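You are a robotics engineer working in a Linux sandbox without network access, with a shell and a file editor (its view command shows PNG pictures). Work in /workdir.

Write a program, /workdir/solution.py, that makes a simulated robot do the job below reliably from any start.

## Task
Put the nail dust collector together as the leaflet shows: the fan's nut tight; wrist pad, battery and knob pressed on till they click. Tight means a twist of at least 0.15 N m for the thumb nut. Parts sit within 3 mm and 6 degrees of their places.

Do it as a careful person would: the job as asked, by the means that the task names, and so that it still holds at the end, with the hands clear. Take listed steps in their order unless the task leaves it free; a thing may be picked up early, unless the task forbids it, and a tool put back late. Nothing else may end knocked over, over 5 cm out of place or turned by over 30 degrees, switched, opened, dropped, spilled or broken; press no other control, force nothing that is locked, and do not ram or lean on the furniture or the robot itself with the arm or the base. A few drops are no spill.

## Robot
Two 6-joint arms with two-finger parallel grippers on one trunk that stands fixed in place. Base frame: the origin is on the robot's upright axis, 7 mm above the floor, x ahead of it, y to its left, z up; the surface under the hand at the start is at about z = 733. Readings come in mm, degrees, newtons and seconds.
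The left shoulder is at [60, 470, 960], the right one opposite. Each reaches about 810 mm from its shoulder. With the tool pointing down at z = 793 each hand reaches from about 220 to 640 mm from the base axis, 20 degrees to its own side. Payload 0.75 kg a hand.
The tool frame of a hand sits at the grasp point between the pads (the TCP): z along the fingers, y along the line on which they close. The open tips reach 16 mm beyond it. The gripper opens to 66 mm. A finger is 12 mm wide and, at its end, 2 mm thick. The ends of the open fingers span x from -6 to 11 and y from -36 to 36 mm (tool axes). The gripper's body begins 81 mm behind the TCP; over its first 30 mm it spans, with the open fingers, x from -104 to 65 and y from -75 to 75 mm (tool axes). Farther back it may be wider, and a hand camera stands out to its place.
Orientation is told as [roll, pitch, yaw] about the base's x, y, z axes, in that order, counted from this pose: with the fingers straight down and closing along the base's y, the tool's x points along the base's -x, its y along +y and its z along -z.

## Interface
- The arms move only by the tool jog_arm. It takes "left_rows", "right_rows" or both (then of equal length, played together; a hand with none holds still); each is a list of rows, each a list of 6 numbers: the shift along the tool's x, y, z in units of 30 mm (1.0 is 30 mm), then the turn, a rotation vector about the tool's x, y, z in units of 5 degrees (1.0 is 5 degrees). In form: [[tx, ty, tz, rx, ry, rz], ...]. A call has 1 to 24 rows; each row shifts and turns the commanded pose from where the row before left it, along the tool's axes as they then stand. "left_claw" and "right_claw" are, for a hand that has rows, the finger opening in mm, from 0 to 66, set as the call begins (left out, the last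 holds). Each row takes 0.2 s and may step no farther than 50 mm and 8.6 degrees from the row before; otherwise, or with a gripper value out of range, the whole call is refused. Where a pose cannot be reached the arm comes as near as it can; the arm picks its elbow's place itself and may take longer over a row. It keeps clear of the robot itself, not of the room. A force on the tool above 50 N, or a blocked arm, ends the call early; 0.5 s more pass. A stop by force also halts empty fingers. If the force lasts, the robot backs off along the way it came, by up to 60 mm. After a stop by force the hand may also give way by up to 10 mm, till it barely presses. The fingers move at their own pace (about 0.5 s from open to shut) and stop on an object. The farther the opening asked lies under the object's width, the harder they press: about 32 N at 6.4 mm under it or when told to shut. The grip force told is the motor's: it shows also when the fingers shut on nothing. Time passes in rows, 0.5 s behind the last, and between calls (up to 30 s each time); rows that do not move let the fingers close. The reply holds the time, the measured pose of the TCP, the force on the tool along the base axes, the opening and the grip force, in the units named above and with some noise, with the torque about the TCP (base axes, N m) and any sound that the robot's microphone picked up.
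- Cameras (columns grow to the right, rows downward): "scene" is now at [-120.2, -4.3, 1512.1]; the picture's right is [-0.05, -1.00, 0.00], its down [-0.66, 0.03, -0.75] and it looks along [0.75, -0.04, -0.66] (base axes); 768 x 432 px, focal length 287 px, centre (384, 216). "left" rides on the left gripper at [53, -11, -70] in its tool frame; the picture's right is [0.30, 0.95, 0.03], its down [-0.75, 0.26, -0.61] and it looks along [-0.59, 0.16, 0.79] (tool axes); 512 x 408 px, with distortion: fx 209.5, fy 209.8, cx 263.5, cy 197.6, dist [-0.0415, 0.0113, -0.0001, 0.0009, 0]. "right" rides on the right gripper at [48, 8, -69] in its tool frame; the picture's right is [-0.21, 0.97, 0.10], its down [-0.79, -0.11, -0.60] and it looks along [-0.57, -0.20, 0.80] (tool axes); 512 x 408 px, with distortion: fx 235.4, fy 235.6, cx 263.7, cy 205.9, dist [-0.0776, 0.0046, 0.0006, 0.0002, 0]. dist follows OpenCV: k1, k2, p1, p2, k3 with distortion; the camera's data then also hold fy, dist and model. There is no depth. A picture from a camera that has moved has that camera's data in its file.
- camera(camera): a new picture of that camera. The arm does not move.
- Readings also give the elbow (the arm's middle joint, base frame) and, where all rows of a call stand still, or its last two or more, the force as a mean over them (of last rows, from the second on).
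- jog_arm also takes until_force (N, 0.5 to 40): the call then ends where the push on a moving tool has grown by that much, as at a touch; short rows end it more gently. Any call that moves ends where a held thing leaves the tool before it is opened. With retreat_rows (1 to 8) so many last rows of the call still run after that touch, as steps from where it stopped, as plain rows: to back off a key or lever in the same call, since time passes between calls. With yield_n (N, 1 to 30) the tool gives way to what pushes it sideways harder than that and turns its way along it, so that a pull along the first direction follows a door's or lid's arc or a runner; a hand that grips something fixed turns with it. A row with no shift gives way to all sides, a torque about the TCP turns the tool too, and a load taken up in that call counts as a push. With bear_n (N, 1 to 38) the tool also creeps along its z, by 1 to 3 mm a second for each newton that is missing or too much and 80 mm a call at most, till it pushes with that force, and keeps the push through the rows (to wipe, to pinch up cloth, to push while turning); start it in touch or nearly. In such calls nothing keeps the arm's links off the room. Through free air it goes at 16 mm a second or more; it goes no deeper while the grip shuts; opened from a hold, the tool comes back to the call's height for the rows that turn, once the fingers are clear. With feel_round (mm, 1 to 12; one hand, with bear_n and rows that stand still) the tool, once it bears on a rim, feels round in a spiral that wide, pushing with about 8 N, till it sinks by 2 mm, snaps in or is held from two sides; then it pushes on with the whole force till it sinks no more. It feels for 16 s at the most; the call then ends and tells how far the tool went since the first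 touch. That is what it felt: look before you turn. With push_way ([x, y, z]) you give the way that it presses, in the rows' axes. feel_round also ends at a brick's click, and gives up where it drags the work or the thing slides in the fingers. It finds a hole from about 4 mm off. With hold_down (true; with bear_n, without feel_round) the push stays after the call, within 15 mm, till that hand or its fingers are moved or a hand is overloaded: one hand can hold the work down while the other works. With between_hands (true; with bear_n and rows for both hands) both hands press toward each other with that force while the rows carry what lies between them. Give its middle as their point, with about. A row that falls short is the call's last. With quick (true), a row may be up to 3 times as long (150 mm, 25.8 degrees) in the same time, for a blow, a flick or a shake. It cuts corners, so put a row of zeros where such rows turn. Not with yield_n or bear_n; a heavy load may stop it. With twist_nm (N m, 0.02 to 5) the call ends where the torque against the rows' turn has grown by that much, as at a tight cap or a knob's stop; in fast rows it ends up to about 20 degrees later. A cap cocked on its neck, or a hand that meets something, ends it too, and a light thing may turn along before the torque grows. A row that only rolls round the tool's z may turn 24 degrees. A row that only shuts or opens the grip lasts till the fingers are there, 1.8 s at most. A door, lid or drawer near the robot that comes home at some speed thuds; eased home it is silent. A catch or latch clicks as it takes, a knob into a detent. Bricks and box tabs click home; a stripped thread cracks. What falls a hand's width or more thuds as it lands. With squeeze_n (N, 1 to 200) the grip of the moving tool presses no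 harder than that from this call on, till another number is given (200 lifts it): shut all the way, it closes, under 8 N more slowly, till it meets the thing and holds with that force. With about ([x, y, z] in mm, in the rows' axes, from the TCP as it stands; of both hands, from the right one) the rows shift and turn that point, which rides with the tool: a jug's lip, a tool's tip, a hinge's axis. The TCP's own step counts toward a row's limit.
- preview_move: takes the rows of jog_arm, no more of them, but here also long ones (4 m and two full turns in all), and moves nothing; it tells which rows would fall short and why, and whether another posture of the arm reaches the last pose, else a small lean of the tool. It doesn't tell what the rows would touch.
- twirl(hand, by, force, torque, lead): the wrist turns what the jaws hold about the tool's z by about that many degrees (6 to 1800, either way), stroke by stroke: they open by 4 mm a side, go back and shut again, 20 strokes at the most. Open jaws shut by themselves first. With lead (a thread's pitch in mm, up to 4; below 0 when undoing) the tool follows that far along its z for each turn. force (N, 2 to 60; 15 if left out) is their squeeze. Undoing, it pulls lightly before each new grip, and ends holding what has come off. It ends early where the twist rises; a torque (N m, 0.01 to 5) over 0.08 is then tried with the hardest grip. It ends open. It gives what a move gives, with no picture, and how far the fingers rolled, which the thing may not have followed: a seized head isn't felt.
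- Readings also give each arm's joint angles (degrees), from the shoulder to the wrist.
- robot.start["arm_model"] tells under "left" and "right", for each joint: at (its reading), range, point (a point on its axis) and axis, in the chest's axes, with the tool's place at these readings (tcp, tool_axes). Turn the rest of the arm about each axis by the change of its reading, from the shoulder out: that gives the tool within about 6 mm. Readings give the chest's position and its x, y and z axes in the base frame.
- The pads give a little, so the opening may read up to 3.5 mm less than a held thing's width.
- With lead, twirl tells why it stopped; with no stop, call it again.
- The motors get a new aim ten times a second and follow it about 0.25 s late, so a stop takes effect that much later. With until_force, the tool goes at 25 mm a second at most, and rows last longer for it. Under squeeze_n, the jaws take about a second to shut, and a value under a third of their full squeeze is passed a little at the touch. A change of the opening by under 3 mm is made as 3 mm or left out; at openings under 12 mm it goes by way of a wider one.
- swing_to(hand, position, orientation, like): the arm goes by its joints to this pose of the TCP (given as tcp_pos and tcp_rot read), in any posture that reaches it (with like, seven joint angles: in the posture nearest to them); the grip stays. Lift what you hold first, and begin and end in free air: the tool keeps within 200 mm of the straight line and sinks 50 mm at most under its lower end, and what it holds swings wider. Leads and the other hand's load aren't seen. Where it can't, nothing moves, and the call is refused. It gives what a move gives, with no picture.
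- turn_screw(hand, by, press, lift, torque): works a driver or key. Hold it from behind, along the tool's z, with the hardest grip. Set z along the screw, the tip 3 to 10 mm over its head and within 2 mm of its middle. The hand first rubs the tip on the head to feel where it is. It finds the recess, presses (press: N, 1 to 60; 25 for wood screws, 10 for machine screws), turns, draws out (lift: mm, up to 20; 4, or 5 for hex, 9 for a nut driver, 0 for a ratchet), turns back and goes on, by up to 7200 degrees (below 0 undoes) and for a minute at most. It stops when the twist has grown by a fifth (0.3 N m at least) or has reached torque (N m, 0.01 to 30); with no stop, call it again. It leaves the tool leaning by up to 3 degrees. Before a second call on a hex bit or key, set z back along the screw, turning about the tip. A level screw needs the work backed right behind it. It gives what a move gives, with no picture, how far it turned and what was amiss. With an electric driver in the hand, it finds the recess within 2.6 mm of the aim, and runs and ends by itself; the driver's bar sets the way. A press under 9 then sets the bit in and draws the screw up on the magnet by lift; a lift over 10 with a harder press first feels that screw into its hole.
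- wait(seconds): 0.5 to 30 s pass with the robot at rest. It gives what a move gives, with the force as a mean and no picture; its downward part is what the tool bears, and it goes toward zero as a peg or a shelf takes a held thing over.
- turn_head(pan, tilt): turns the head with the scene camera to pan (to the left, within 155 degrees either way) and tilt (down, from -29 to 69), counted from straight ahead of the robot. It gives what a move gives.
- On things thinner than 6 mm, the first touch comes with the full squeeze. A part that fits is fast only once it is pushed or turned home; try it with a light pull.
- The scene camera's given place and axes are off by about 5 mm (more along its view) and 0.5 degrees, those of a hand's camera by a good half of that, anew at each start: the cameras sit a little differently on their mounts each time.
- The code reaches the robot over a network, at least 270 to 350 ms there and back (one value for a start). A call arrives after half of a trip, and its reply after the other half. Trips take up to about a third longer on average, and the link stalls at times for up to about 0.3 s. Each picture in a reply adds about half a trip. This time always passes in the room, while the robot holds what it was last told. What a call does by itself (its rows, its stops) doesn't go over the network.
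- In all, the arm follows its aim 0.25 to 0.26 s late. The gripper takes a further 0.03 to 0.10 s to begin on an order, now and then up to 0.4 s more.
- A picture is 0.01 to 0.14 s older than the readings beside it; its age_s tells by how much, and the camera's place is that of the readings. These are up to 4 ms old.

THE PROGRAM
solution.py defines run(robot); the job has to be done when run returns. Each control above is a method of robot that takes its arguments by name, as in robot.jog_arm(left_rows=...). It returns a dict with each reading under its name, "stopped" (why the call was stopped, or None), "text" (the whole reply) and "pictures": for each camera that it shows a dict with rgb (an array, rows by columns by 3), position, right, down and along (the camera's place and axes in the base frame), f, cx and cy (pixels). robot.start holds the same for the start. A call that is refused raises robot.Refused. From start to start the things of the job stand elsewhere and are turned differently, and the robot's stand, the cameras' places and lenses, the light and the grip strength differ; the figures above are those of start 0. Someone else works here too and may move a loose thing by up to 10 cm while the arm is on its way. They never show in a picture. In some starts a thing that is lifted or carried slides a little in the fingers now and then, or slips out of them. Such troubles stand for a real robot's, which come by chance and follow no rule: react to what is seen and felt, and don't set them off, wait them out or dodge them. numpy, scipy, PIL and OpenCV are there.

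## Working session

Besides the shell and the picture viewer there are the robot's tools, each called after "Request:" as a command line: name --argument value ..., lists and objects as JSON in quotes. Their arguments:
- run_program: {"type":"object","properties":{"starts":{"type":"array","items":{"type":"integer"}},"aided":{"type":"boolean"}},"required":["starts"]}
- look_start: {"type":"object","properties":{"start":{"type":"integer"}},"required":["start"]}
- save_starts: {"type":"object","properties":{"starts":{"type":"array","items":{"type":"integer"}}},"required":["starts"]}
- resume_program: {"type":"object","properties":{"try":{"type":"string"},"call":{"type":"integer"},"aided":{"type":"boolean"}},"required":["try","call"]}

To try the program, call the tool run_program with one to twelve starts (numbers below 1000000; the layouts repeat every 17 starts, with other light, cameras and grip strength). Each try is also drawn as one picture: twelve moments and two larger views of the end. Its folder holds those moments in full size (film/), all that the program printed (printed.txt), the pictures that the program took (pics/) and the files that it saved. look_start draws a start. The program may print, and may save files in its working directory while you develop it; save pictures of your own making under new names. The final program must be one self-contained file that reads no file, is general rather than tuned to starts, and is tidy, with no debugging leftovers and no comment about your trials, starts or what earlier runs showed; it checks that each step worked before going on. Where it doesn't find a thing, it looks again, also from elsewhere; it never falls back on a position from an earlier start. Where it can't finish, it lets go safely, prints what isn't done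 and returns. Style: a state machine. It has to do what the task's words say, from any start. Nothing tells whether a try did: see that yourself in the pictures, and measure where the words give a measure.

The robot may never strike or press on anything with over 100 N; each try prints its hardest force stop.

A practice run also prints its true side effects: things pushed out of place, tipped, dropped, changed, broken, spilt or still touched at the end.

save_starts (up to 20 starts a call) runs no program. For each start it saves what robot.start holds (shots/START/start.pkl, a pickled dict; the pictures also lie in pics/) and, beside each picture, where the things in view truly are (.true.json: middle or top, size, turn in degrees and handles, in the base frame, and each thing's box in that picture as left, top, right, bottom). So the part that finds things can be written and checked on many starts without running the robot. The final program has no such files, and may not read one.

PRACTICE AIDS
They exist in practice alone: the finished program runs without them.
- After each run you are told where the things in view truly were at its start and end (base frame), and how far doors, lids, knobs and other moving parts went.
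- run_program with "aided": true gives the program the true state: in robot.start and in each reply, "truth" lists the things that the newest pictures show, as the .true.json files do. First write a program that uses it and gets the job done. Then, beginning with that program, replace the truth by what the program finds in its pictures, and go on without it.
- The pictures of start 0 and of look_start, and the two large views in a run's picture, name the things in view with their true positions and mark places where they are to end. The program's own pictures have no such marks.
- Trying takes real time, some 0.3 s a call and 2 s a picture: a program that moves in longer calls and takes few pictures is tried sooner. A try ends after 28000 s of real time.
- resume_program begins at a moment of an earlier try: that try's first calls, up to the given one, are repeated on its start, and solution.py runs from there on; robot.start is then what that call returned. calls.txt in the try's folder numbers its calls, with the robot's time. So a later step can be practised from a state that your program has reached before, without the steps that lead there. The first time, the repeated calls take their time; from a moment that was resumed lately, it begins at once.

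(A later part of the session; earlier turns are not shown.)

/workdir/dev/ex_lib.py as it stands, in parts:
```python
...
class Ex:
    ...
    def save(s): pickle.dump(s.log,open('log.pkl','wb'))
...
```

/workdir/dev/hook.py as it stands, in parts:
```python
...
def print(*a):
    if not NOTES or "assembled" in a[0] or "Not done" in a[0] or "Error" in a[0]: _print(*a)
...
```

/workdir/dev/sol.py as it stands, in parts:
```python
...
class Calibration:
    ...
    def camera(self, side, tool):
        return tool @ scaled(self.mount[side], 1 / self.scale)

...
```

```bash
cd /workdir && ls runs/049_start146/pics | grep png | tail -70 | tr '\n' ' '; echo; awk '$2>1250' runs/049_start146/calls.txt | grep -c . ; cat dev/mk.py; cat dev/fin.py; cat dev/hook.py | head -80
```

```text
499_right.png 508_right.png 516_right.png 518_scene.png 519_scene.png 521_left.png 523_left.png 526_left.png 531_left.png 534_left.png 537_left.png 542_scene.png 545_left.png 553_scene.png 555_left.png 557_left.png 561_right.png 569_right.png 572_right.png 574_right.png 577_right.png 587_right.png 589_right.png 602_right.png 627_scene.png 629_right.png 653_scene.png 655_right.png 679_scene.png 681_right.png 683_scene.png 684_scene.png 686_right.png 704_scene.png 706_right.png 732_scene.png 734_right.png 759_scene.png 761_right.png 786_scene.png 788_right.png 790_scene.png 791_scene.png 793_right.png 812_scene.png 814_right.png 816_scene.png 817_scene.png 819_right.png 821_right.png 824_right.png 829_right.png 832_right.png 835_right.png 844_scene.png 846_right.png 848_right.png 853_left.png 857_left.png 860_left.png 862_left.png 865_left.png 877_left.png 891_left.png 913_scene.png 915_right.png 917_scene.png 918_scene.png 920_right.png 922_scene.png 
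366
"""mk.py run start call... : pictures with marks"""
from dv import *
import sys
def marked(L,i,z=2):
    while L[i][0]!='camera': i-=1
    S=L[i][2]['pictures'][L[i][1]['camera']]; M=L[i][2].get('marks',[]); poses={}
    for cam,p in M: poses.update(p)
    return draw(Picture(S,M[-1][0] if M else np.eye(4)),[(SHAPES[k],T) for k,T in poses.items()],z)
if __name__=='__main__':
    L=load(int(sys.argv[1]),sys.argv[2]); I=[int(x) for x in sys.argv[3:]]
    sheet([marked(L,i) for i in I],2 if len(I) in(2,4) else min(3,len(I)),'a.png',I,(512,408) if len(I)>4 or len(I)==3 else (640,510))
"""fin.py run: true end offsets of the parts from their seats"""
from dv import *
import sys
W={'rotor':(-38.5,11.5,32),'nut':(-38.5,11.5,47.7),'duct':(-38.5,0,55.6),'teal filter':(-38.5,11.5,67.3),'yellow filter':(-38.5,11.5,83),'grille':(-38.5,11.5,98.5),'pad':(-38.5,-57.4,99.5),'battery':(65.5,34.6,51.7),'knob':(65.6,-34.5,49.2)}
for d in sorted(glob.glob(f'/workdir/runs/{int(sys.argv[1]):03d}_*')):
    s=d.split('start')[1]; L=load(int(sys.argv[1]),s); R={}
    for x in L:
        T=truths([x],0)
        if 'base' not in T: continue
        b=T['base']
        for n,t in T.items():
            if n!='base': R[n]=(spin(2,-b['yaw'])@(np.array(t['centre'])-[*b['centre'][:2],b['foot_top_z'][0]])/(b['size'][0]/208)-W[n],t['tilt'])
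    print(s,' '.join(f"{n[:3]} {length(o[:2]):.1f}/{o[2]:.1f}"+(f'/t{t}' if t%90>1 else '')+('!!' if length(o)>2.6 else '') for n,(o,t) in R.items()))
import pickle, time, traceback
np.set_printoptions(precision=1, suppress=True, linewidth=200)
LOG, NOTES, TRUTH = [], [], {}
def note(*a):
    NOTES.append('%d ' % (len(LOG) - 1) + ' '.join('%.2f' % x if isinstance(x, float) else str(x) for x in a))
def keep(*a): LOG[-1][2].setdefault('marks', []).append(a)
def true(name): return next((t for n, t in TRUTH.items() if name.split()[0] in n.split() and 'board' not in n), None)
def true_rel(name, host='base'):
    t, b = true(name), true(host)
    if not t or not b: return None
    s = true('base')['size'][0] / 208
    return 'TRUE', spin(2, -b['yaw']) @ (np.array(t['centre']) - [*b['centre'][:2], b['foot_top_z'][0]]) / s, (t['yaw'] - b['yaw'] + 180) % 360 - 180, t['tilt']
class Tap:
    def __init__(s, r): s.r = r; s.start = r.start; s.Refused = r.Refused; s.add('start', {}, r.start)
    def add(s, n, k, o):
        LOG.append((n, k, o))
        for t in o.get('truth') or (): TRUTH[t['name']] = t
    def __getattr__(s, n):
        def f(**k):
            try: o = getattr(s.r, n)(**k)
            except s.Refused as e: note('REFUSED', n, e); raise
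            s.add(n, k, o); return o
        return f
main = run
_print = print
def print(*a):
    if not NOTES or "assembled" in a[0] or "Not done" in a[0] or "Error" in a[0]: _print(*a)
def run(robot):
    t = time.process_time()
    try: main(Tap(robot))
    except Exception: note(traceback.format_exc()); print(traceback.format_exc()[-600:])
    note('cpu', time.process_time() - t)
    pickle.dump(LOG, open('log.pkl', 'wb')); pickle.dump(STATES, open('states.pkl', 'wb')); open('notes.txt', 'w').write('\n'.join(NOTES) + '\n')
import io, zlib
STATES = {}
class P(pickle.Pickler):
    def persistent_id(s, o):
        if isinstance(o, Tap): return 'robot'
        if isinstance(o, type) and globals().get(o.__name__) is o: return o.__name__
        if isinstance(o, np.ndarray) and o.ndim == 3 and o.shape[0] > 400 and o.shape[1] > 400: return 'rgb'
def snapshot(job, state):
    b = io.BytesIO(); P(b).dump((job, state.__name__, TRUTH)); STATES[len(LOG) - 1, state.__name__] = zlib.compress(b.getvalue(), 1)
def restore(robot, folder, call, state):
    class U(pickle.Unpickler):
        def persistent_load(s, i): return robot if i == 'robot' else np.zeros((408, 512, 3), np.float32) if i == 'rgb' else globals()[i]
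    job, state, truth = U(io.BytesIO(zlib.decompress(pickle.load(open(f'/workdir/runs/{folder}/states.pkl', 'rb'))[call, state]))).load()
    TRUTH.update(truth); job.pictures = []
    class R: start = pickle.load(open('/workdir/shots/0/start.pkl', 'rb'))
    new = Job(R)
    for a, b in zip([job, job.bench, job.planner, job.calibration] + job.arms, [new, new.bench, new.planner, new.calibration] + new.arms): a.__dict__ = {**b.__dict__, **a.__dict__}
    return job
```

```bash
cd /workdir && cat src/f_arm.py; sed -n 560,640p src/i_job.py
```

```text
# ---------------------------------------------------------------- moving an arm

class Setback(Exception):
    """A step that did not work out, and from which the job can go on another way."""


class Arm:
    """Drives one arm by its joints.

    The joints stick and rest off their aim. Coming in along the same short run-up makes that offset (lag)
    repeat, so that it can be measured and aimed off; and a joint that is left alone stays where it is."""
    RUN_UP = np.array([0.8, -4.2, -1.5, -1.3, 1.3, 1.3])
    SCATTER = np.array([0.1, 0.15, 0.2, 0.1, 0.13, 0.13])  # by how much a joint misses after its run-up
    SLIP = np.array([-0.06, 0.17, 0.12, 0, 0, 0])  # how far a joint gives when it is first shaken by the others
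    SINKING = np.array([0.0, 0.25, 0.55, 0.1, -0.25, -0.1])  # where the joints rest from their aim after a small move down
    STIFFNESS = np.array([4.5, 4.5, 5.0, 2.0, 2.0, 2.0])  # N m per degree

    def __init__(self, robot, side, calibration):
        self.robot, self.side, self.calibration = robot, side, calibration
        self.home = backward(side, shift(300, 450 * np.sign(SHOULDERS[side][1]), 1050) @ turn(y=180))
        self.lags = np.array([self.trail(self.home, -self.RUN_UP)] * 2)
        self.clicked, self.other = False, None
        self.first_shot = robot.start['pictures'][side]
        self.read(robot.start)
        self.lose_aim()

    def read(self, reply):
        self.joints = backward(self.side, read_pose(reply[self.side + '_tcp_pos'], reply[self.side + '_tcp_rot']))
        self.opening = max(0.0, reply[self.side + '_grip_width'])
        self.force = np.array(reply[self.side + '_wrist_force'])
        self.clicked |= any(sound in reply['text'].partition('heard')[2] for sound in ('click', 'snap'))

    def lose_aim(self):
        """After a move that ended by itself, the pose that the motors aim at is only roughly known."""
        self.aim, self.aim_known = self.joints, False

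    @property
    def tool(self):
        return self.calibration.tool(self.side, self.joints)

    def solve(self, tools):
        return self.calibration.joints(self.side, tools)

    def shot(self):
        return self.robot.camera(camera=self.side)['pictures'][self.side]

    def look(self):
        return self.calibration.picture(self.side, self.joints, self.shot(), self.opening)

    def edges_in_view(self, joints, opening, shape, pose, screens):
        """How many edge points of the shape the hand camera would see."""
        picture = self.calibration.picture(self.side, joints, self.first_shot, opening)
        return picture.shows(picture.pixels(shape.seen_from(pose, picture.eye, screens)[0])).sum()

    def swing(self, joints):
        pose, sign = forward(self.side, joints), -np.sign(SHOULDERS[self.side][1])
        angles, like = np.array(pose_angles(pose)).tolist(), np.insert(joints * (sign, 1, 1, sign, 1, sign), 2, 0).tolist()
        self.read(self.robot.swing_to(hand=self.side, position=pose[:3, 3].tolist(), orientation=angles, like=like))
        self.aim, self.aim_known = joints, True
        if np.abs(self.joints - joints).max() > 6:
            self.lose_aim()
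            raise Setback('the arm did not get there')

    def jog(self, rows, **options):
        reply = self.robot.jog_arm(**{self.side + '_rows': rows}, **options)
        self.read(reply)
        if reply['stopped']:
            self.other.lose_aim()  # a stop resets the aims of both arms
        return reply

    def follow(self, waypoints, pace=30.0, opening=None, pause=1):
        """Moves the aim through these joint angles by at most `pace` mm a row."""
        poses = [forward(self.side, self.aim)]
        for start, end in zip([self.aim] + waypoints, waypoints):
            for count in itertools.count(1):
                leg = [forward(self.side, joints) for joints in np.linspace(start, end, count + 1)]
                steps = np.array([between(*pair) for pair in zip(leg, leg[1:])])
                if length(steps[:, :3]).max() <= pace and length(steps[:, 3:]).max() <= 8.4:
                    break
            poses += leg[1:]
        rows = [(between(*pair) / (30, 30, 30, 5, 5, 5)).tolist() for pair in zip(poses, poses[1:])] + [[0.0] * 6] * pause
        claw = {} if opening is None else {self.side + '_claw': float(np.clip(opening, 0, 66))}
        for first in range(0, len(rows), 24):
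            reply = self.jog(rows[first:first + 24], **claw)
            if reply['stopped'] or 'out of reach' in reply['text']:
                self.lose_aim()
                raise Setback(reply['stopped'] or 'out of reach')
        self.aim = ([self.aim] + waypoints)[-1]

    def grip(self, opening):
        self.follow([], opening=opening, pause=5)

    def slide(self, vector, pace=8.0):
        """Moves the tool along a straight line."""
        shares = np.linspace(0, 1, math.ceil(length(vector) / 20) + 1)[1:]
        self.glide([self.solve(shift(*np.multiply(vector, share)) @ self.tool) for share in shares], pace)

    def trail(self, joints, heading):
        """About how far the joints rest from their aim after a move in these directions."""
        reach = length((forward(self.side, joints)[:3, 3] - SHOULDERS[self.side])[:2])
        return np.where(np.less(heading, 0), (0.15, reach / 205, 1.0, 0.15, 0.3, 0.15), (-0.15, 0.3, -0.1, -0.25, -0.25, -0.15))

    def glide(self, waypoints, pace=8.0, opening=None):
        """Takes the joints themselves through the waypoints, with the aim running ahead of them."""
        aims, at = [], self.joints
        offset = np.clip(at - self.aim, self.trail(at, 1), self.trail(at, -1))
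        for goal in np.clip(waypoints, JOINT_RANGE[0] - 2, JOINT_RANGE[1] + 2):
            before, offset = offset, np.where(np.abs(goal - at) > 0.15, self.trail(goal, goal - at), offset)
            aims += [at - offset] * int(np.abs(offset - before).max() > 0.35) + [goal - offset]
            at = goal
        self.follow(aims, pace, opening)

    def motion(self, point):
        """For each joint, how a degree of it shifts a point that rides with the tool, and turns the tool."""
        local = inverse(self.tool) @ shift(*point)
        return np.array([between(shift(*point), self.calibration.tool(self.side, self.joints + step) @ local)
                         for step in np.eye(6) * 0.1]) * 10

    def settle(self, goal, point, tolerance):
        """Corrects the joints that promise most, again and again, till the tool is at the goal.

        tolerance: how far the point may be off sideways and in height, and the tool in tilt and in yaw."""
        scale, local = np.array(tolerance)[[0, 0, 1, 2, 2, 3]], inverse(goal) @ shift(*point)
        sets = np.array([(1,) * 6, *list(itertools.product((0, 1), (0,), *[(0, 1)] * 4))[1:]])
        last, all_moved = np.inf, True
        for attempt in range(12):
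            miss = between(shift(*point), self.tool @ local) / scale
            if length(miss) < 1 + attempt / 7:
                break
            held_off = all_moved and length(miss[:3] * scale[:3]) > 7
            if length(self.force) > 30 or held_off and (attempt > 5 or length(self.force) > 17):
                raise Setback('something is in the way')
            slopes, options = (self.motion((self.tool @ local)[:3, 3]) / scale).T, []
            for moved in sets if all_moved or length(miss) < max(3, 0.6 * last) else sets[:1]:
                slip = self.SLIP * (1 - moved) * (1 if all_moved else 0.3)
                change = -np.linalg.pinv(slopes * moved) @ (miss + slopes @ slip)
                scatter = np.square(slopes * (moved * self.SCATTER + slip)).sum() / 2
                options.append((length(miss + slopes @ (change + slip)) ** 2 + scatter, moved, change))
            _, moved, change = min(options, key=lambda option: option[0])
            lag, last, all_moved = self.lags[moved[1]], length(miss), moved.all()
            aim = np.where(moved, self.joints + change - lag, self.aim)
            shares = (1, 1, 0.6, 0.25, 0) if all_moved else (1, 1, -0.15, 0)
            self.follow([aim + self.RUN_UP * moved * share for share in shares])
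            lag[:] = np.clip(lag + np.clip(self.joints - aim - lag, -0.5, 0.5) * moved * 0.4, -1.4, 1.4)
            note('  moved', ''.join(map(str, moved)), between(shift(*point), self.tool @ local))  #DEV
        note('settled', attempt, miss * scale)  #DEV

    def creep(self, vector, point):
        """Shifts a point that rides with the tool a little way down or aside, by the shoulder and the wrist alone."""
        change = np.linalg.pinv(self.motion(point)[:, [0, 1, 2, 5]].T * (0, 1, 0, 1, 1, 1)) @ (*vector, 0)
        self.follow([self.joints + change + np.clip(change, -0.2, 0.2) * (0, 0, 0, 1, 1, 1) - self.SINKING], 5)

    def descend(self, goal, point, tolerance, height, overshoot):
        """Settles that high over the goal, on the arc along which the shoulder then takes the point there."""
        local = place(inverse(goal), point)
        self.glide([self.solve(shift(z=height + 14) @ goal)], 5)
        way = self.motion(place(self.tool, local))[1, :3]
        way /= way[2]
        self.settle(shift(*way * height) @ goal, point + way * height, tolerance)
        self.creep(way * (point[2] - overshoot - place(self.tool, local)[2]), place(self.tool, local))

    def feel_round(self):
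        self.jog([[0.0] * 6] * 4, bear_n=5, feel_round=4, push_way=(-self.tool[2, :3]).tolist())
        note('feel', self.force)  #DEV
        self.relax()

    def relax(self):
        self.swing(self.joints - (self.trail(self.joints, 1) + self.trail(self.joints, -1)) / 2)

    def roll(self, angle, step=24.0, **options):
        """Turns the last joint alone to that angle; tells whether it got there without a stop."""
        count = math.ceil(abs(angle - self.aim[5]) / step + 0.01)
        reply = self.jog([[0.0] * 5 + [float(angle - self.aim[5]) / count / 5]] * count, **options)
        note('roll', angle, options, self.joints[5], np.array(reply[self.side + '_moment']) * 100, self.opening, reply['text'].split('head pan')[1][20:].replace('\n', ' | ')[:150]) if options else None  #DEV
        self.aim = np.r_[self.aim[:5], angle]
        if reply['stopped']:
            self.relax()
        return not reply['stopped']

    def strain(self, force, point, aside=(0, 0)):
        """Aims so that the tool, moved aside from where it is, pushes down with that force at a point in its own frame."""
        motion = self.motion(place(self.tool, point))[:, 2]
        slack = self.trail(self.joints, -motion) * (np.abs(motion) > 0.7)
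        self.follow([self.solve(shift(*aside) @ self.tool) - slack - np.degrees(motion * force) / 1000 / self.STIFFNESS], 3)

    def push(self, point, most, depth=np.inf):
        """Pushes down ever harder and against any drift, till there is a click or the point has sunk that deep or slides off."""
        first, tip = self.tool, (0, 0, TIP)
        for force in [*range(6, most + 1, 5)] + [most] * 2 * (most > 0):
            sunk, drift = (place(first, point) - place(self.tool, point))[2], (place(self.tool, tip) - place(first, tip))[:2]
            if self.clicked or sunk > depth or length(drift) > 6:
                break
            self.strain(force, point, -2 * drift)
            note('  push', force, self.force, place(self.tool, tip) - place(first, tip), self.clicked)  #DEV
        self.relax()
        self.misses[name].clear()
        self.fastened[name] = 0
        for content in [other for other in self.bench.fitted[::-1] if PARTS[other].host == name != 'base']:
            self.bench.fitted.remove(content)
            self.to_do.insert(1, content)
        return self.take_over if self.kept else self.drag if name == 'base' else self.lift

    def drag(self):
        """Slides the base over the table by its shaft."""
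        start, stop = self.bench.poses['base'], self.best_stop(self.stops)
        if not stop:
            raise Setback('there is nowhere to slide it')
        self.arm.slide(place(stop.pose, (*FAN, 1.5)) - place(start, (*FAN, 0)), 6)
        self.bench.move('base', stop.pose)
        note('dragged', between(np.eye(4), start), between(np.eye(4), stop.pose), self.arm.force, true('base'))  #DEV
        self.arm.relax()
        self.release()
        return self.choose

    def lift(self):
        """Lifts the part, edging away from a close neighbour."""
        arm, ways = self.arm, np.vstack([np.zeros(3), ring(8) * 15]) + 50 * UP
        gaps = self.bench.clearance(np.array([shift(*way * 0.3) @ arm.tool for way in ways]), self.load(), self.name, *BOARDS)
        arm.slide(ways[gaps.argmax() if 0 < gaps[0] < min(12, gaps.max() - 2) else 0])
        self.lifted_at, self.tries = arm.joints, 0
        self.look()
        self.measure_hold()
        note(true(self.name))  #DEV
        return self.carry

    def carry(self):
        """Chooses where to take the held part; after several tries, it goes back to the table."""
        self.tries += 1
        relays = [stop for stop in self.stops if stop.kind != 'seat']
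        if len(relays) < len(self.stops):
            self.stops = self.planner.seat_stops(self.name) + relays  # the collector may have moved meanwhile
        self.stop = self.best_stop(self.stops) if self.tries < 5 else None
        if not self.stop and self.tries < 8:
            self.stops += self.planner.relay_stops(self.name)
            self.stop = self.best_stop([stop for stop in self.stops if stop.kind == 'table' or self.tries < 5]
                                       + self.planner.makeshift_stops(self.name))
        if not self.stop:
            return self.let_go
        return {'seat': self.align, 'table': self.set_down, 'air': self.hand_over}[self.stop.kind]

    def hand_over(self):
        """Holds the part out for the other hand."""
        self.travel(self.arm.solve(self.stop.pose @ self.held.pose))
        self.look()
        self.measure_hold()
        note('meeting', between(np.eye(4), self.stop.pose), self.arm.tool[:3, 2], (self.stop.pose @ self.stop.taker.grasp.pose)[:3, 1:3].T.ravel())  #DEV
        self.plan = self.stop.taker
        self.swap_hands()
        return self.pick

    def take_over(self):
        self.swap_hands()
        self.step_back()
        self.lifted_at = self.arm.joints
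        self.look()
        self.measure_hold()
        return self.carry

    def set_down(self):
        arm, pose = self.arm, self.stop.pose
        note('set down', between(np.eye(4), pose))  #DEV
        self.travel(arm.solve(shift(z=45) @ pose @ self.held.pose))
        self.look()
        self.measure_hold()
        goal = pose @ self.held.pose
        arm.descend(goal, goal[:3, 3], (4, 2, 1.5, 4), 6, 2 if place(goal, (0, 0, TIP))[2] - pose[2, 3] > 8 else -2)
        arm.relax()
        self.bench.move(self.name, pose)
        note(true(self.name))  #DEV
        self.release()
        return self.choose

    def let_go(self):
        """Lowers the part as far as there is room where it was taken, and leaves it."""
        self.travel(self.lifted_at)
        self.arm.slide(-max(2, self.bench.depth(self.arm.tool, self.load(), self.name)) * UP, 5)
```

```bash
cd /workdir && sed -n 260,560p src/i_job.py
```

```text
                other = best_fit(shape, guesses, picture, slack, screens)
                match = other if other.share > max(0.52, match.share + 0.08) else match
            if match.share > 0.5 and length(between(pose, match.pose)[:3]) > 4:
                self.pictures = [picture]
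            pose = match.pose
        joint = fit(shape, pose, self.pictures, slack if tilt_of(pose) > 0.7 else level(slack), (5, 3, 2, 2), screens)
        note('track', name, first, match.share, match.count, 'all', joint.share, joint.count, between(self.bench.poses[name], joint.pose)); keep(picture.pose, {name: joint.pose})  #DEV
        enough = min(0.5, 0.33 + 1.7 / math.sqrt(match.count + 1)) if name == 'base' else 0.5
        found = match.share > enough or len(self.pictures) > 1 and match.share > 0.38 and joint.share > 0.48
        if found:
            self.bench.move(name, oriented(name, joint.pose, self.bench.poses[name], picture))
        return found

    def track_neighbours(self):
        """Refines the poses of the boards and the loose things round the part."""
        for name in (self.bench.poses.keys() & {*BOARDS, *PARTS}) - {self.name, *self.bench.fitted}:
            match = fit(SHAPES[name], self.bench.poses[name], self.pictures, level(LYING), (12, 9, 6, 4, 3, 2, 2))
            note('  near', name, match.share, match.count, between(self.bench.poses[name], match.pose)) if match.count > 40 else None  #DEV
            if match.share > 0.6 and match.count > 40:
                self.bench.move(name, match.pose)

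    def track_collector(self, host):
        """Refines the collector's pose, at last by the host alone, and seeks it if it has moved."""
        bench = self.bench
        if not self.track('base', STANDING):
            match = self.recognise('base', bench.poses['base'][:3, 3], level(LYING))
            if not match or match.share < 0.38 + 2.3 / math.sqrt(match.count):
                raise Setback('the collector is not where it was')
            self.pictures = self.pictures[-1:]
            bench.move('base', levelled(match.pose))
        match = fit(SHAPES[host], bench.poses[host], self.pictures, (1, 1, 0.2, 0.05, 0.05, 0.5), (3, 2, 2), self.screens(host))
        note('  host', host, match.share, match.count, between(bench.poses[host], match.pose))  #DEV
        if match.share > 0.5:
            bench.move(host, match.pose)
        bench.move('base', levelled(bench.poses['base']))

    def gripping(self):
        return bool(self.held) and max(1.2, self.held.width - 6) < self.arm.opening < 1.15 * self.held.width + 3

    def check_grip(self):
        if not self.gripping():
            raise Setback('it is not in the fingers')

    def measure_hold(self):
        """Finds how the part sits in the fingers: as it did, unless it fits clearly better another way.

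        It is then masked in the picture."""
        self.check_grip()
        pose, pinch, screens = self.arm.tool @ inverse(self.held.pose), self.arm.tool @ PINCH, self.screens(self.name)
        best = unmoved = fit(self.part.shape, pose, self.pictures[-1:], HELD, (6, 4, 3, 2, 2), screens, pinch)
        to_beat = best.share + 0.03 + 5 / max(best.count, 20)
        how = 'kept'; first = best.share  #DEV
        for lean, swing in sorted(itertools.product((0, -6, 6, -12, 12), (0, -6, 6, -15, 15, -28, 28)), key=length):
            swung = pinch @ turn(lean, swing) @ inverse(pinch) @ pose
            guesses = [shift(*np.cross(UP, pinch[:3, 1]) * slide) @ swung for slide in (0, -4, 4)]
            match = max((fit(self.part.shape, guess, self.pictures[-1:], SLIPPED, (20, 14, 11, 8, 6, 4, 3, 2, 2), screens, pinch)
                         for guess in guesses), key=merit)
            score = match.share - np.abs(between(pinch, match.pose @ inverse(pose) @ pinch)[3:5]) @ (0.008, 0.003)
            if score > to_beat:
                best, to_beat = match, score
                how = lean, swing  #DEV
            if best.share > 0.68:
                break
        best = unaliased(self.part.shape, best, self.pictures[-1], SLIPPED, screens, 0.1 if best is unmoved else 0.04, pinch)
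        note('hold', how, first, best.share, best.count, between(self.held.pose, inverse(best.pose) @ self.arm.tool), 'w', self.arm.opening); keep(self.pictures[-1].pose, {self.name: best.pose})  #DEV
        self.held = self.held._replace(pose=inverse(best.pose) @ self.arm.tool)
        self.bench.move(self.name, best.pose)
        for solid in self.part.shape.solids:
            self.pictures[-1].cover(place(best.pose, solid.cloud()))

    def best_stop(self, stops):
        return self.planner.best_stop(self.arm, self.name, stops, self.held)

    def seat_tool(self):
        """The tool's pose that puts the held part on its seat."""
        stop = self.best_stop(self.planner.seat_stops(self.name))
        if not stop:
            raise Setback('it cannot be seated as it is held')
        return stop.pose @ self.held.pose

    def off_seat(self):
        """The six-vector from the nearest seat to the part."""
        pose = self.arm.tool @ inverse(self.held.pose) if self.held else self.bench.poses[self.name]
        return min((between(seat, pose) for seat in self.planner.seats(self.name)), key=length)

    def in_guide(self):
        """Whether the part is on its seat, or lacks only its fastening."""
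        off, highest = self.off_seat(), self.part.entry if self.part.hold else 2.5
        return length(off[:2]) < 3 and length(off[3:5]) < 8 and abs(off[5]) < 8 and -5 < off[2] < highest

    def is_down(self):
        """Whether the part in its guide is low enough; the more often it has been fastened, the less the camera is believed."""
        off, times = self.off_seat(), self.fastened[self.name]
        if self.part.hold == 'friction':
            return off[2] + 0.3 * length(off[3:5]) < min(1.3 + 0.5 * times, 3.3)
        return not self.part.hold or off[2] < min(1.2 + 1.3 * times, 4.5)

    def lean_in(self):
        """Sets one corner of the part into its guide and slides that corner home, so that the rest can follow."""
        arm, entry, foot = self.arm, self.part.entry, np.array([*self.part.foot, 0])
        seat, depth, options = self.seat_tool() @ inverse(self.held.pose), min(entry, 5), []
        for side in np.array([*itertools.product((-1, 1), (-1, 1), (0,))]):
            corner, home = side * np.abs(foot), seat[:3, :3] @ (side * np.sign(foot))
            slope = np.clip(np.degrees((depth / 3 + 1.1) / corner[:2]), -10, 10)
            pose = shift(*-2.5 * home) @ seat @ shift(*corner[:2], entry - depth) @ turn(-slope[1], slope[0]) @ shift(*-corner)
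            options.append((pose, corner, home))
        pose, corner, home = max(options, key=lambda option: leeway(arm.solve(option[0] @ self.held.pose)))
        arm.descend(pose @ self.held.pose, place(pose, corner), (1, 2, 1, 0.5), depth + 6, 0)
        note('  leant', corner, between(pose, arm.tool @ inverse(self.held.pose)), arm.force)  #DEV
        point = place(arm.tool @ inverse(self.held.pose), corner)
        arm.creep((place(seat, corner) + 2 * home - point) * (1, 1, 0) - 1.5 * UP, point)

    def feel_in(self):
        """Lowers the part straight into its guide, and feels round for that if it meets the rim."""
        arm, entry = self.arm, self.part.entry
        goal = shift(z=entry) @ self.seat_tool()
        arm.descend(goal, (goal @ inverse(self.held.pose))[:3, 3], (0.6, 2, 1, 1 if len(self.part.turns) < 3 else 10), 5, 4)
        note('  down', self.off_seat(), arm.force, true_rel(self.name))  #DEV
        if self.off_seat()[2] > entry - 2.5:
            arm.feel_round()
            if self.off_seat()[2] < entry - 2.5:
                dragged = (arm.tool - goal) @ inverse(self.held.pose)
                self.bench.move('base', shift(*dragged[:2, 3]) @ self.bench.poses['base'])

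    def sink(self, height):
        """Lowers the part along its guide to that height over the seat, or as far as it goes without force."""
        for _ in range(8):
            before = self.off_seat()[2]
            self.arm.glide([self.arm.solve(shift(z=max(before - 7, height - 2)) @ self.seat_tool())], 3)
            note('  sink', self.off_seat(), self.arm.force, true_rel(self.name))  #DEV
            if not height + 1.5 < self.off_seat()[2] < before - 3:
                break
        self.look()
        self.measure_hold()

    def on_rim(self):
        """Whether some of the held part's underside has not got into its guide."""
        off = self.off_seat()
        return off[2] + np.radians(np.abs(off[[4, 3]])) @ np.abs(self.part.foot or (0, 0)) > max(self.part.entry - 1.5, 3.5)

    # ---- states

    def survey(self):
        for arm in self.arms:
            arm.swing(arm.home)
        self.robot.turn_head(pan=0, tilt=48)
        self.look_over_table()
        self.bench.survey()
        return self.calibrate

    def calibrate(self):
        for arm in sorted(self.arms, key=lambda arm: length((SHOULDERS[arm.side] - self.middle('base'))[:2])):
            self.use(arm)
            for distance, roll, tilt, cant, opening in CALIBRATION_VIEWS:
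                rolls = (roll, roll - 20, roll + 20)
                views = self.planner.viewpoints(arm, self.middle('base'), distance, 0, 0, rolls, tilt, cant)
                if not views:
                    continue
                self.travel(views[0][1], opening)
                shot = arm.shot()
                self.calibration.add_fingers(arm.side, shot, arm.opening)
                self.pictures = [self.calibration.picture(arm.side, arm.joints, shot, arm.opening)]
                match = self.recognise('base', self.middle('base'), (20, 20, 20, 4, 4, 8))
                if match and match.share > 0.55:
                    match = fit(SHAPES['base'], match.pose, self.pictures, (20, 20, 20, 4, 4, 8), (3, 2), pivot=match.pose)
                    self.calibration.add_base(arm.side, arm.joints, self.pictures[0], match)
                    self.bench.move('base', self.calibration.bases[-1])
        note('calibrated', self.calibration.table, self.calibration.scale * 208, true('base'))  #DEV
        if min(self.calibration.views(side) for side in SHOULDERS) < 3:
            raise Setback('it was not seen often enough')
        self.bench.fitted.append('base')
        return self.calibrate_overview

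    def calibrate_overview(self):
        """Finds by how much the scene camera sees the collector off the place where a hand has just found it."""
        self.park()
        self.look_over_table()
        known, match = self.bench.poses['base'], max(self.bench.collector_matches(), key=lambda match: match.share)
        error = self.scene_error + (match.pose - known)[:2, 3]
        note('scene', match.share, error, between(known, match.pose)[5])  #DEV
        if match.share > 0.55 and length(error) < 45 and abs(between(known, match.pose)[5]) < 4:
            self.scene_errors.append(error)
            self.scene_error = np.median(self.scene_errors, 0)
        return self.choose

    def choose(self):
        """Looks over the table and decides what to do next."""
        self.park()
        self.rounds[len(self.to_do)] += 1
        if not self.to_do or self.rounds[len(self.to_do)] > 14:
            return self.report
        self.look_over_table()
        self.bench.survey()
        self.stops = None
        if not self.bench.fitted:
            return self.calibrate
        if self.bench.fitted == ['base'] and self.setbacks['base'] < 4 and self.planner.base_too_far():
            return self.make_room
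        if self.rounds[len(self.to_do)] % 5 == 0 and 'duct' in self.bench.checked:
            self.to_do.insert(0, 'duct')  # it only stands on the base, and may have been shifted
        self.name = self.to_do[0]
        return self.check if self.name in self.bench.fitted else self.find

    def make_room(self):
        """Chooses where the base has to go for the nut to be in reach, and what has to give way to it first."""
        self.name, self.stops = 'base', self.planner.base_stops()
        if not self.stops:
            raise Setback('there is no free place within reach')
        goal = self.stops[0].pose
        note('base goal', between(np.eye(4), goal), self.stops[0].cost, self.planner.in_the_way(goal))  #DEV
        if self.planner.in_the_way(goal):
            self.name = self.planner.in_the_way(goal)[0]
            self.stops = [stop for stop in self.planner.free_stops(self.name) if length((stop.pose - goal)[:3, 3]) > 190]
        else:
            self.stops = [stop for stop in self.stops if not self.planner.in_the_way(stop.pose)]
        return self.find

    def find(self):
        """Seeks the part with a hand camera, and measures it from two sides."""
        name, size = self.name, length(np.ptp(self.part.shape.cloud(), 0)[:2]) / 2
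        for pose, arm, pictures in self.sightings(size):
            self.bench.move(name, pose)
            self.pictures = pictures if arm is self.arm else []
            if not self.face(self.middle(name), 55 + size, -45, 25, keeping=1):
                continue
            self.reconsider(name)
            if self.track(name, LYING, False):
                self.bench.surface(name)
                self.last_seen[name], self.before = self.bench.poses[name], self.bench.overview
                self.track_neighbours()
                return self.prepare if name == 'base' or not self.in_guide() else self.check
        raise Setback('not found')

    def prepare(self):
        """Chooses the arm and the grasp, and whether the part has to change grasps on the way."""
        name, planner, straight = self.name, self.planner, self.stops is None
        if straight and self.setbacks[name] % 2 == 0 and not planner.seat_access(name):
            return self.shove
        self.stops = planner.seat_stops(name) if straight else self.stops
        self.plan = planner.best_pick(name, self.stops, self.picks)
        if straight and self.plan.cost > RELAY_COST + 2:
            self.stops += planner.relay_stops(name)
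            note('relay', self.plan.cost, Counter(stop.kind for stop in self.stops))  #DEV
            self.plan = planner.best_pick(name, self.stops, self.picks)
        if not np.isfinite(self.plan.cost):
            self.stops += planner.makeshift_stops(name) if straight else []
            self.plan = planner.best_pick(name, self.stops, self.picks, spare=1.5)
        if not np.isfinite(self.plan.cost):
            return self.shove
        note('plan', self.plan.cost, self.plan.arm.side, 'tilt', float(arccos(-(self.bench.poses[name] @ self.plan.grasp.pose)[2, 2])), 'skew', self.plan.skew, 'at', self.plan.grasp.pose[:3, 3])  #DEV
        return self.pick

    def shove(self):
        """Pushes the part into the open, or the collector to where the hands get at the part and its seat."""
        if self.name == 'base' or not self.face(self.middle('base'), 170, 50, 20, showing=['base']):
            raise Setback('no hand reaches it')
        self.track_collector('base')
        self.track_neighbours()
        mover, arm, start, way = self.planner.shover(self.name)
        note('shove', mover, arm.side, way, float(arccos(-start[2, 2])), true(mover))  #DEV
        self.use(arm)
        self.travel(arm.solve(shift(z=45) @ start), 0)
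        arm.descend(start, place(start, (PAD_MIDDLE, 0, TIP)), (2.5, 2, 3, 10), 6, 0)
        arm.slide(way + 14 * unit(way), 4)
        self.bench.move(mover, shift(*way) @ self.bench.poses[mover])
        self.last_seen[mover] = self.bench.poses[mover]
        arm.slide(45 * UP - 10 * unit(way))
        note('shoved', arm.force, true(mover))  #DEV
        return self.choose

    def pick(self):
        name, (_, arm, grasp, skew) = self.name, self.plan
        self.use(arm)

        def goal(back=0, up=0):
            tool = self.bench.poses[name] @ skewed(grasp, skew, self.bench.poses[name][2, :3])
            return tool @ shift(z=-back - up) if self.kept else shift(z=up) @ tool @ shift(z=-back)

        self.picks.append(self.bench.poses[name] @ grasp.pose)
        self.misses[name].append(goal())
        opening = 66 if self.kept else self.planner.opening(name, grasp, goal(), TAKING + abs(skew[1]) / 3)
        self.travel(arm.solve(goal(25, 25)), opening)
        arm.glide([arm.solve(goal(15, 10))])
        for attempt in range(3):
            self.look(2)
            if not self.track(name, LYING) or length(between(self.misses[name][-1], goal()) * (1, 1, 1, 2.5, 2.5, 1)) > 45:
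                self.last_seen[name] = self.bench.poses[name]
                raise Setback('it is not where it was')
            note('miss', between(goal(), arm.tool))  #DEV
            if (np.abs(between(goal(), arm.tool)[:3]) < (2.2, 3, 1.8)).all():
                break
            if attempt == 0:
                arm.glide([arm.solve(goal(0, 8))])
            arm.settle(goal(), place(goal(), (0, 0, TIP - 3)), (2, 2, 3, 3) if self.kept else (1.2, 1.5, 2, 2.5))
        miss = between(self.bench.poses[name] @ grasp.pose @ PINCH, arm.tool @ PINCH)
        arm.grip(0)
        if arm.opening > grasp.width * self.calibration.scale + 2.5 + length(skew) / 3:
            raise Setback('the fingers have caught something else')
        self.held = grasp._replace(pose=grasp.pose @ PINCH @ nudge(miss * (1, 0, 1, 0, 1, 0)) @ inverse(PINCH))
        self.check_grip()
        self.misses[name].clear()
```

```bash
cd /workdir && awk '$1>=560' runs/049_start146/calls.txt | awk '{printf "%s:%s:%s ", $1,$2,substr($4,1,3)} END{print ""}' | fold -w 220; python - <<'E'
from PIL import Image, ImageDraw
n=[602,629,655,681,686,706,734,761,788,793,814,915]
W=Image.new('RGB',(512*4,408*3))
for i,k in enumerate(n):
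    im=Image.open(f'/workdir/runs/049_start146/pics/{k}_right.png').convert('RGB'); ImageDraw.Draw(im).text((5,5),str(k),fill=(255,255,0)); W.paste(im,(512*(i%4),408*(i//4)))
W.save('/workdir/pics/b146.png')
E
```

```text
560:1377.1:jog 561:1378.9:jog 562:1380.7:jog 563:1382.8:jog 564:1384.6:jog 565:1386.4:jog 566:1388.2:jog 567:1390.0:jog 568:1391.2:jog 569:1392.5:jog 570:1393.8:swi 571:1394.8:swi 572:1399.0:jog 573:1404.7:jog 574:1406.9
:jog 575:1407.2:cam 576:1417.0:jog 577:1417.3:cam 578:1423.7:jog 579:1426.3:jog 580:1428.3:jog 581:1430.2:jog 582:1432.0:jog 583:1433.8:jog 584:1435.2:jog 585:1437.2:jog 586:1439.1:jog 587:1440.9:jog 588:1442.7:jog 589:1
444.5:jog 590:1446.3:jog 591:1448.2:jog 592:1450.0:jog 593:1451.8:jog 594:1453.0:jog 595:1454.2:jog 596:1455.4:swi 597:1456.4:swi 598:1460.7:jog 599:1466.3:jog 600:1468.5:jog 601:1468.8:cam 602:1478.7:jog 603:1479.0:cam 
604:1485.2:jog 605:1486.3:jog 606:1488.3:jog 607:1490.2:jog 608:1492.0:jog 609:1493.8:jog 610:1495.2:jog 611:1497.4:jog 612:1499.2:jog 613:1501.0:jog 614:1502.8:jog 615:1504.7:jog 616:1506.5:jog 617:1508.3:jog 618:1510.1
:jog 619:1512.0:jog 620:1513.2:jog 621:1514.4:jog 622:1515.6:swi 623:1516.6:swi 624:1520.8:jog 625:1526.5:jog 626:1528.7:jog 627:1529.0:cam 628:1539.0:jog 629:1539.4:cam 630:1545.0:jog 631:1545.2:cam 632:1549.1:cam 633:1
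559.5:jog 634:1559.8:cam 635:1566.2:jog 636:1569.0:jog 637:1570.8:jog 638:1572.7:jog 639:1573.9:jog 640:1576.1:jog 641:1577.9:jog 642:1579.8:jog 643:1581.7:jog 644:1583.5:jog 645:1585.3:jog 646:1587.1:jog 647:1589.2:jog 
648:1590.2:swi 649:1594.4:jog 650:1600.0:jog 651:1602.2:jog 652:1602.5:cam 653:1611.9:jog 654:1612.2:cam 655:1618.4:jog 656:1622.2:jog 657:1624.2:jog 658:1626.0:jog 659:1627.8:jog 660:1629.6:jog 661:1631.5:jog 662:1633.2
:jog 663:1634.7:jog 664:1636.7:jog 665:1638.6:jog 666:1640.4:jog 667:1642.2:jog 668:1644.0:jog 669:1645.8:jog 670:1647.6:jog 671:1649.4:jog 672:1651.4:jog 673:1652.6:jog 674:1653.8:jog 675:1655.0:swi 676:1656.0:swi 677:1
660.2:jog 678:1665.8:jog 679:1668.0:jog 680:1668.3:cam 681:1678.1:jog 682:1678.4:cam 683:1685.0:jog 684:1687.6:jog 685:1689.6:jog 686:1691.5:jog 687:1693.2:jog 688:1695.1:jog 689:1696.9:jog 690:1698.3:jog 691:1700.5:jog 
692:1702.3:jog 693:1704.1:jog 694:1705.9:jog 695:1707.8:jog 696:1709.6:jog 697:1711.4:jog 698:1713.2:jog 699:1715.1:jog 700:1716.3:jog 701:1717.5:jog 702:1718.6:swi 703:1719.6:swi 704:1723.8:jog 705:1729.5:jog 706:1731.7
:jog 707:1732.0:cam 708:1741.9:jog 709:1742.2:cam 710:1748.4:jog 711:1752.2:jog 712:1754.3:jog 713:1756.2:jog 714:1758.0:jog 715:1759.8:jog 716:1761.7:jog 717:1763.1:jog 718:1765.3:jog 719:1767.1:jog 720:1768.9:jog 721:1
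770.7:jog 722:1772.5:jog 723:1774.4:jog 724:1776.2:jog 725:1778.0:jog 726:1779.8:jog 727:1781.0:jog 728:1782.2:jog 729:1783.4:swi 730:1784.4:swi 731:1788.6:jog 732:1794.2:jog 733:1796.4:jog 734:1796.7:cam 735:1806.0:jog 
736:1806.2:cam 737:1811.8:jog 738:1812.1:cam 739:1815.3:cam 740:1825.0:jog 741:1825.3:cam 742:1831.4:jog 743:1834.2:jog 744:1836.1:jog 745:1837.9:jog 746:1839.7:jog 747:1841.5:jog 748:1843.3:jog 749:1844.5:jog 750:1846.6
:jog 751:1848.4:jog 752:1850.2:jog 753:1852.0:jog 754:1853.8:jog 755:1855.6:jog 756:1856.7:swi 757:1859.6:jog 758:1865.3:jog 759:1867.5:jog 760:1867.8:cam 761:1877.3:jog 762:1877.6:cam 763:1883.5:jog 764:1883.8:cam 765:1
887.1:cam 766:1895.3:jog 767:1895.6:cam 768:1898.6:jog 769:1898.9:cam 770:1926.5:jog 771:1928.7:jog 772:1929.0:cam 773:1931.6:jog 774:1933.8:jog 775:1936.0:jog 776:1937.8:jog 777:1938.1:cam 778:1940.9:jog 779:1944.5:jog 
780:1944.8:cam 781:1951.0:jog 782:1954.7:jog 783:1955.0:cam 784:1957.6:jog 785:1959.6:jog 786:1960.8:jog 787:1961.8:swi 788:1963.9:jog 789:1966.3:jog 790:1971.9:jog 791:1972.9:jog 792:1973.2:cam 793:1982.9:jog 794:1983.2
:cam 795:1986.2:jog 796:1986.4:cam 797:1994.0:jog 798:1995.0:swi 799:2000.7:jog 800:2002.5:jog 801:2002.7:cam 802:2004.6:jog 803:2006.8:jog 804:2008.6:jog 805:2008.9:cam 806:2011.1:jog 807:2014.5:jog 808:2015.0:cam 809:2
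020.9:jog 810:2021.2:cam 811:2025.2:jog 812:2027.2:jog 813:2027.5:cam 814:2030.4:jog 815:2032.6:jog 816:2034.4:jog 817:2036.6:jog 818:2038.4:jog 819:2040.3:jog 820:2042.1:jog 821:2043.7:jog 822:2049.7:jog 823:2050.7:swi 
824:2053.5:jog 825:2053.8:cam 826:2056.2:jog 827:2058.2:jog 828:2060.2:jog 829:2062.3:jog 830:2064.2:jog 831:2066.3:jog 832:2067.5:jog 833:2068.7:jog 834:2069.8:swi 835:2072.7:jog 836:2075.5:jog 837:2079.1:jog 838:2079.4
:cam 839:2085.7:jog 840:2086.8:swi 841:2092.8:jog 842:2094.0:jog 843:2095.8:jog 844:2097.8:jog 845:2099.6:jog 846:2101.4:jog 847:2103.6:jog 848:2105.4:jog 849:2107.2:jog 850:2108.4:jog 851:2110.7:jog 852:2112.5:jog 853:2
114.3:jog 854:2116.3:jog 855:2118.1:jog 856:2119.2:swi 857:2122.0:jog 858:2127.7:jog 859:2128.9:jog 860:2129.2:cam 861:2138.9:jog 862:2139.3:cam 863:2145.5:jog 864:2145.8:cam 865:2149.9:cam 866:2159.3:jog 867:2159.7:cam 
868:2165.1:jog 869:2165.4:cam 
```

View /workdir/pics/b146.png

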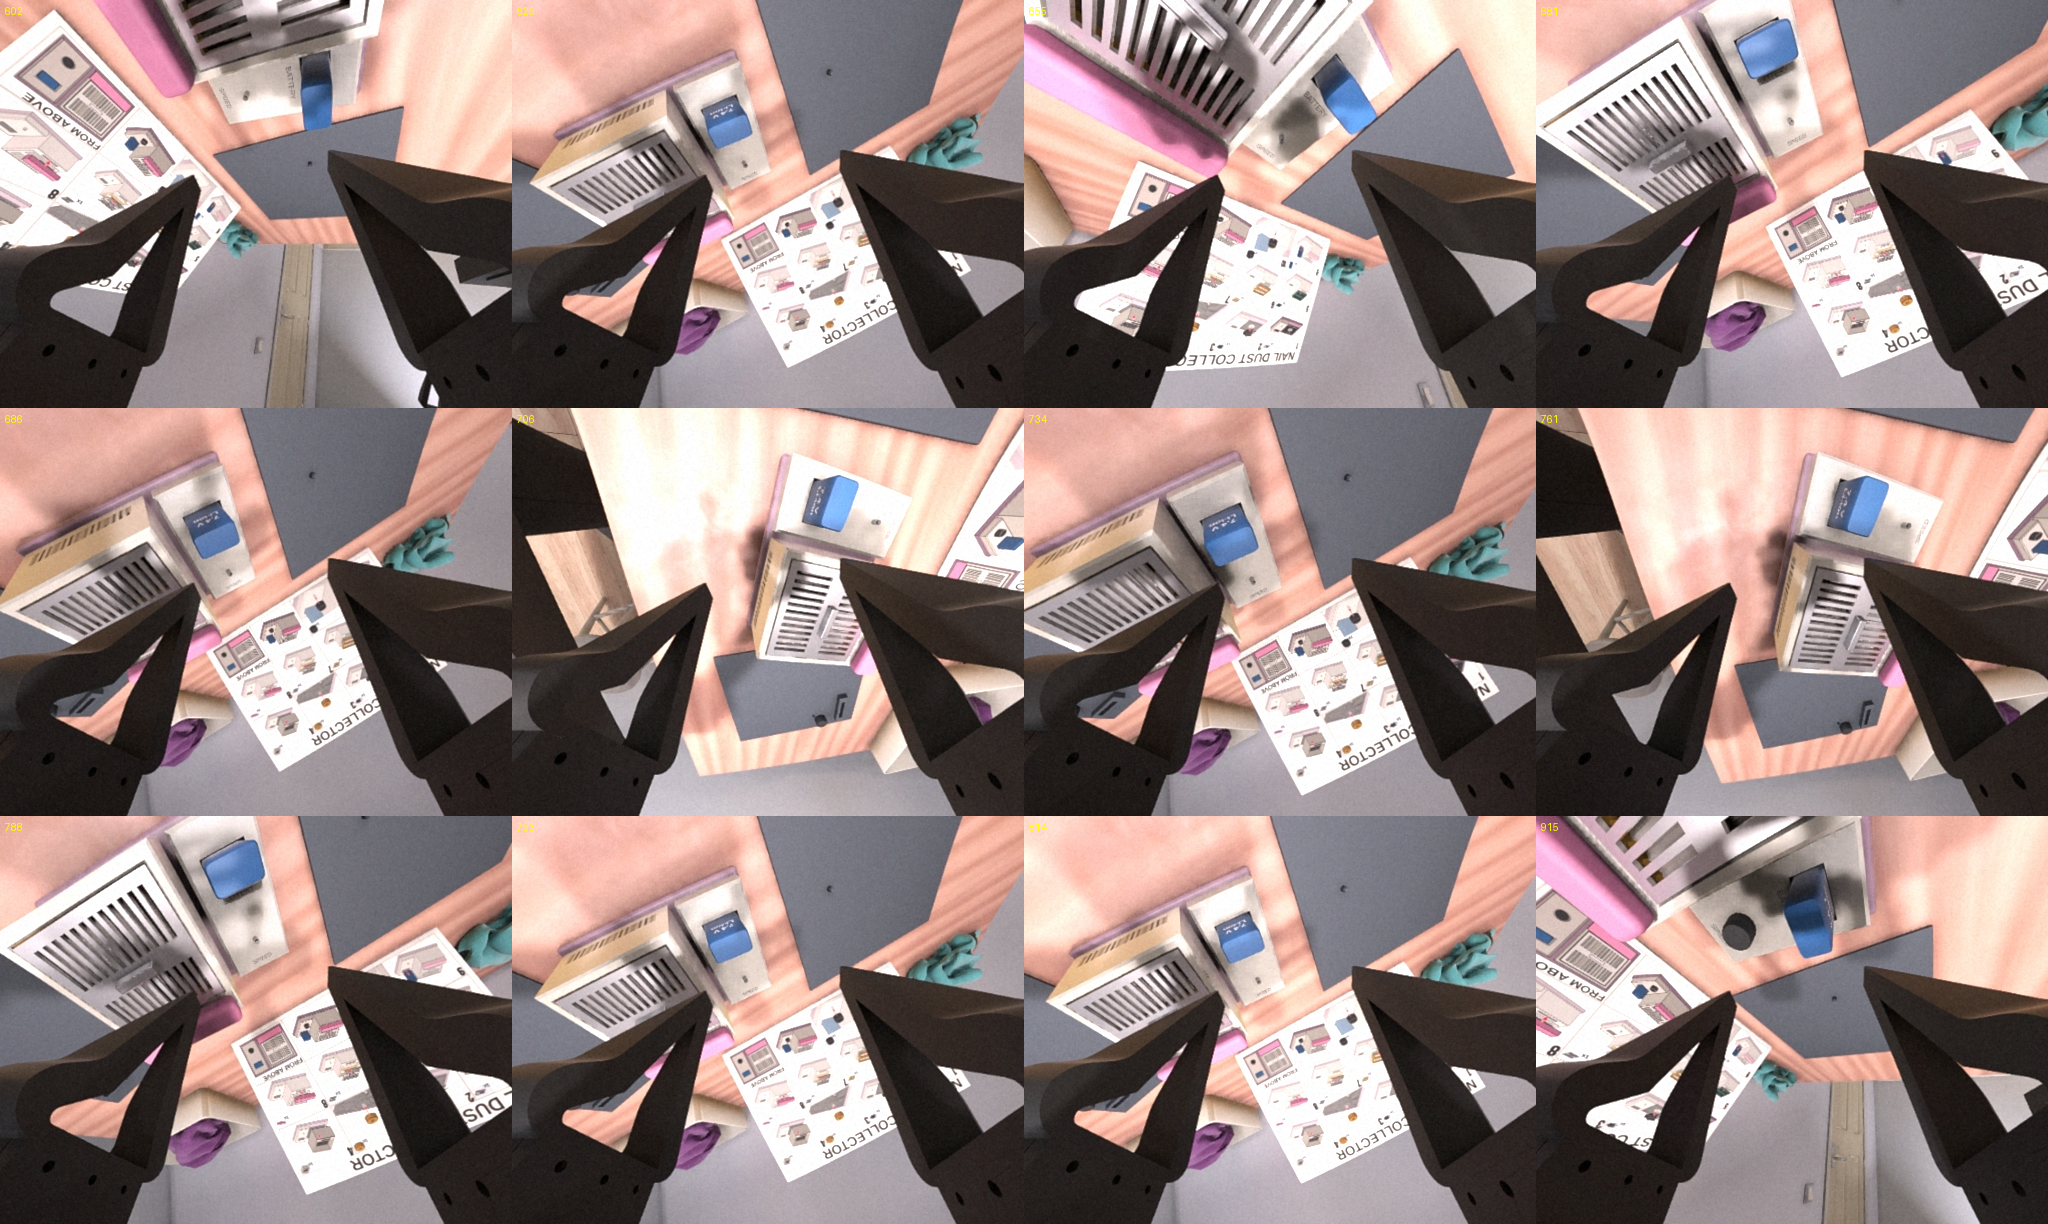

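```bash
cd /workdir && cat > solution.py <<'E'
def run(robot):
    print(robot.start['text'][-900:])
    r = robot.camera(camera='scene')
    for t in r.get('truth') or ():
        if any(k in t['name'] for k in ('battery', 'base', 'duct')) and 'board' not in t['name']:
            print({k: v for k, v in t.items() if k != 'box'})
    r = robot.camera(camera='right')
    for t in r.get('truth') or ():
        if any(k in t['name'] for k in ('battery',)):
            print({k: v for k, v in t.items() if k != 'box'})
E
```

```text
(no output)
```

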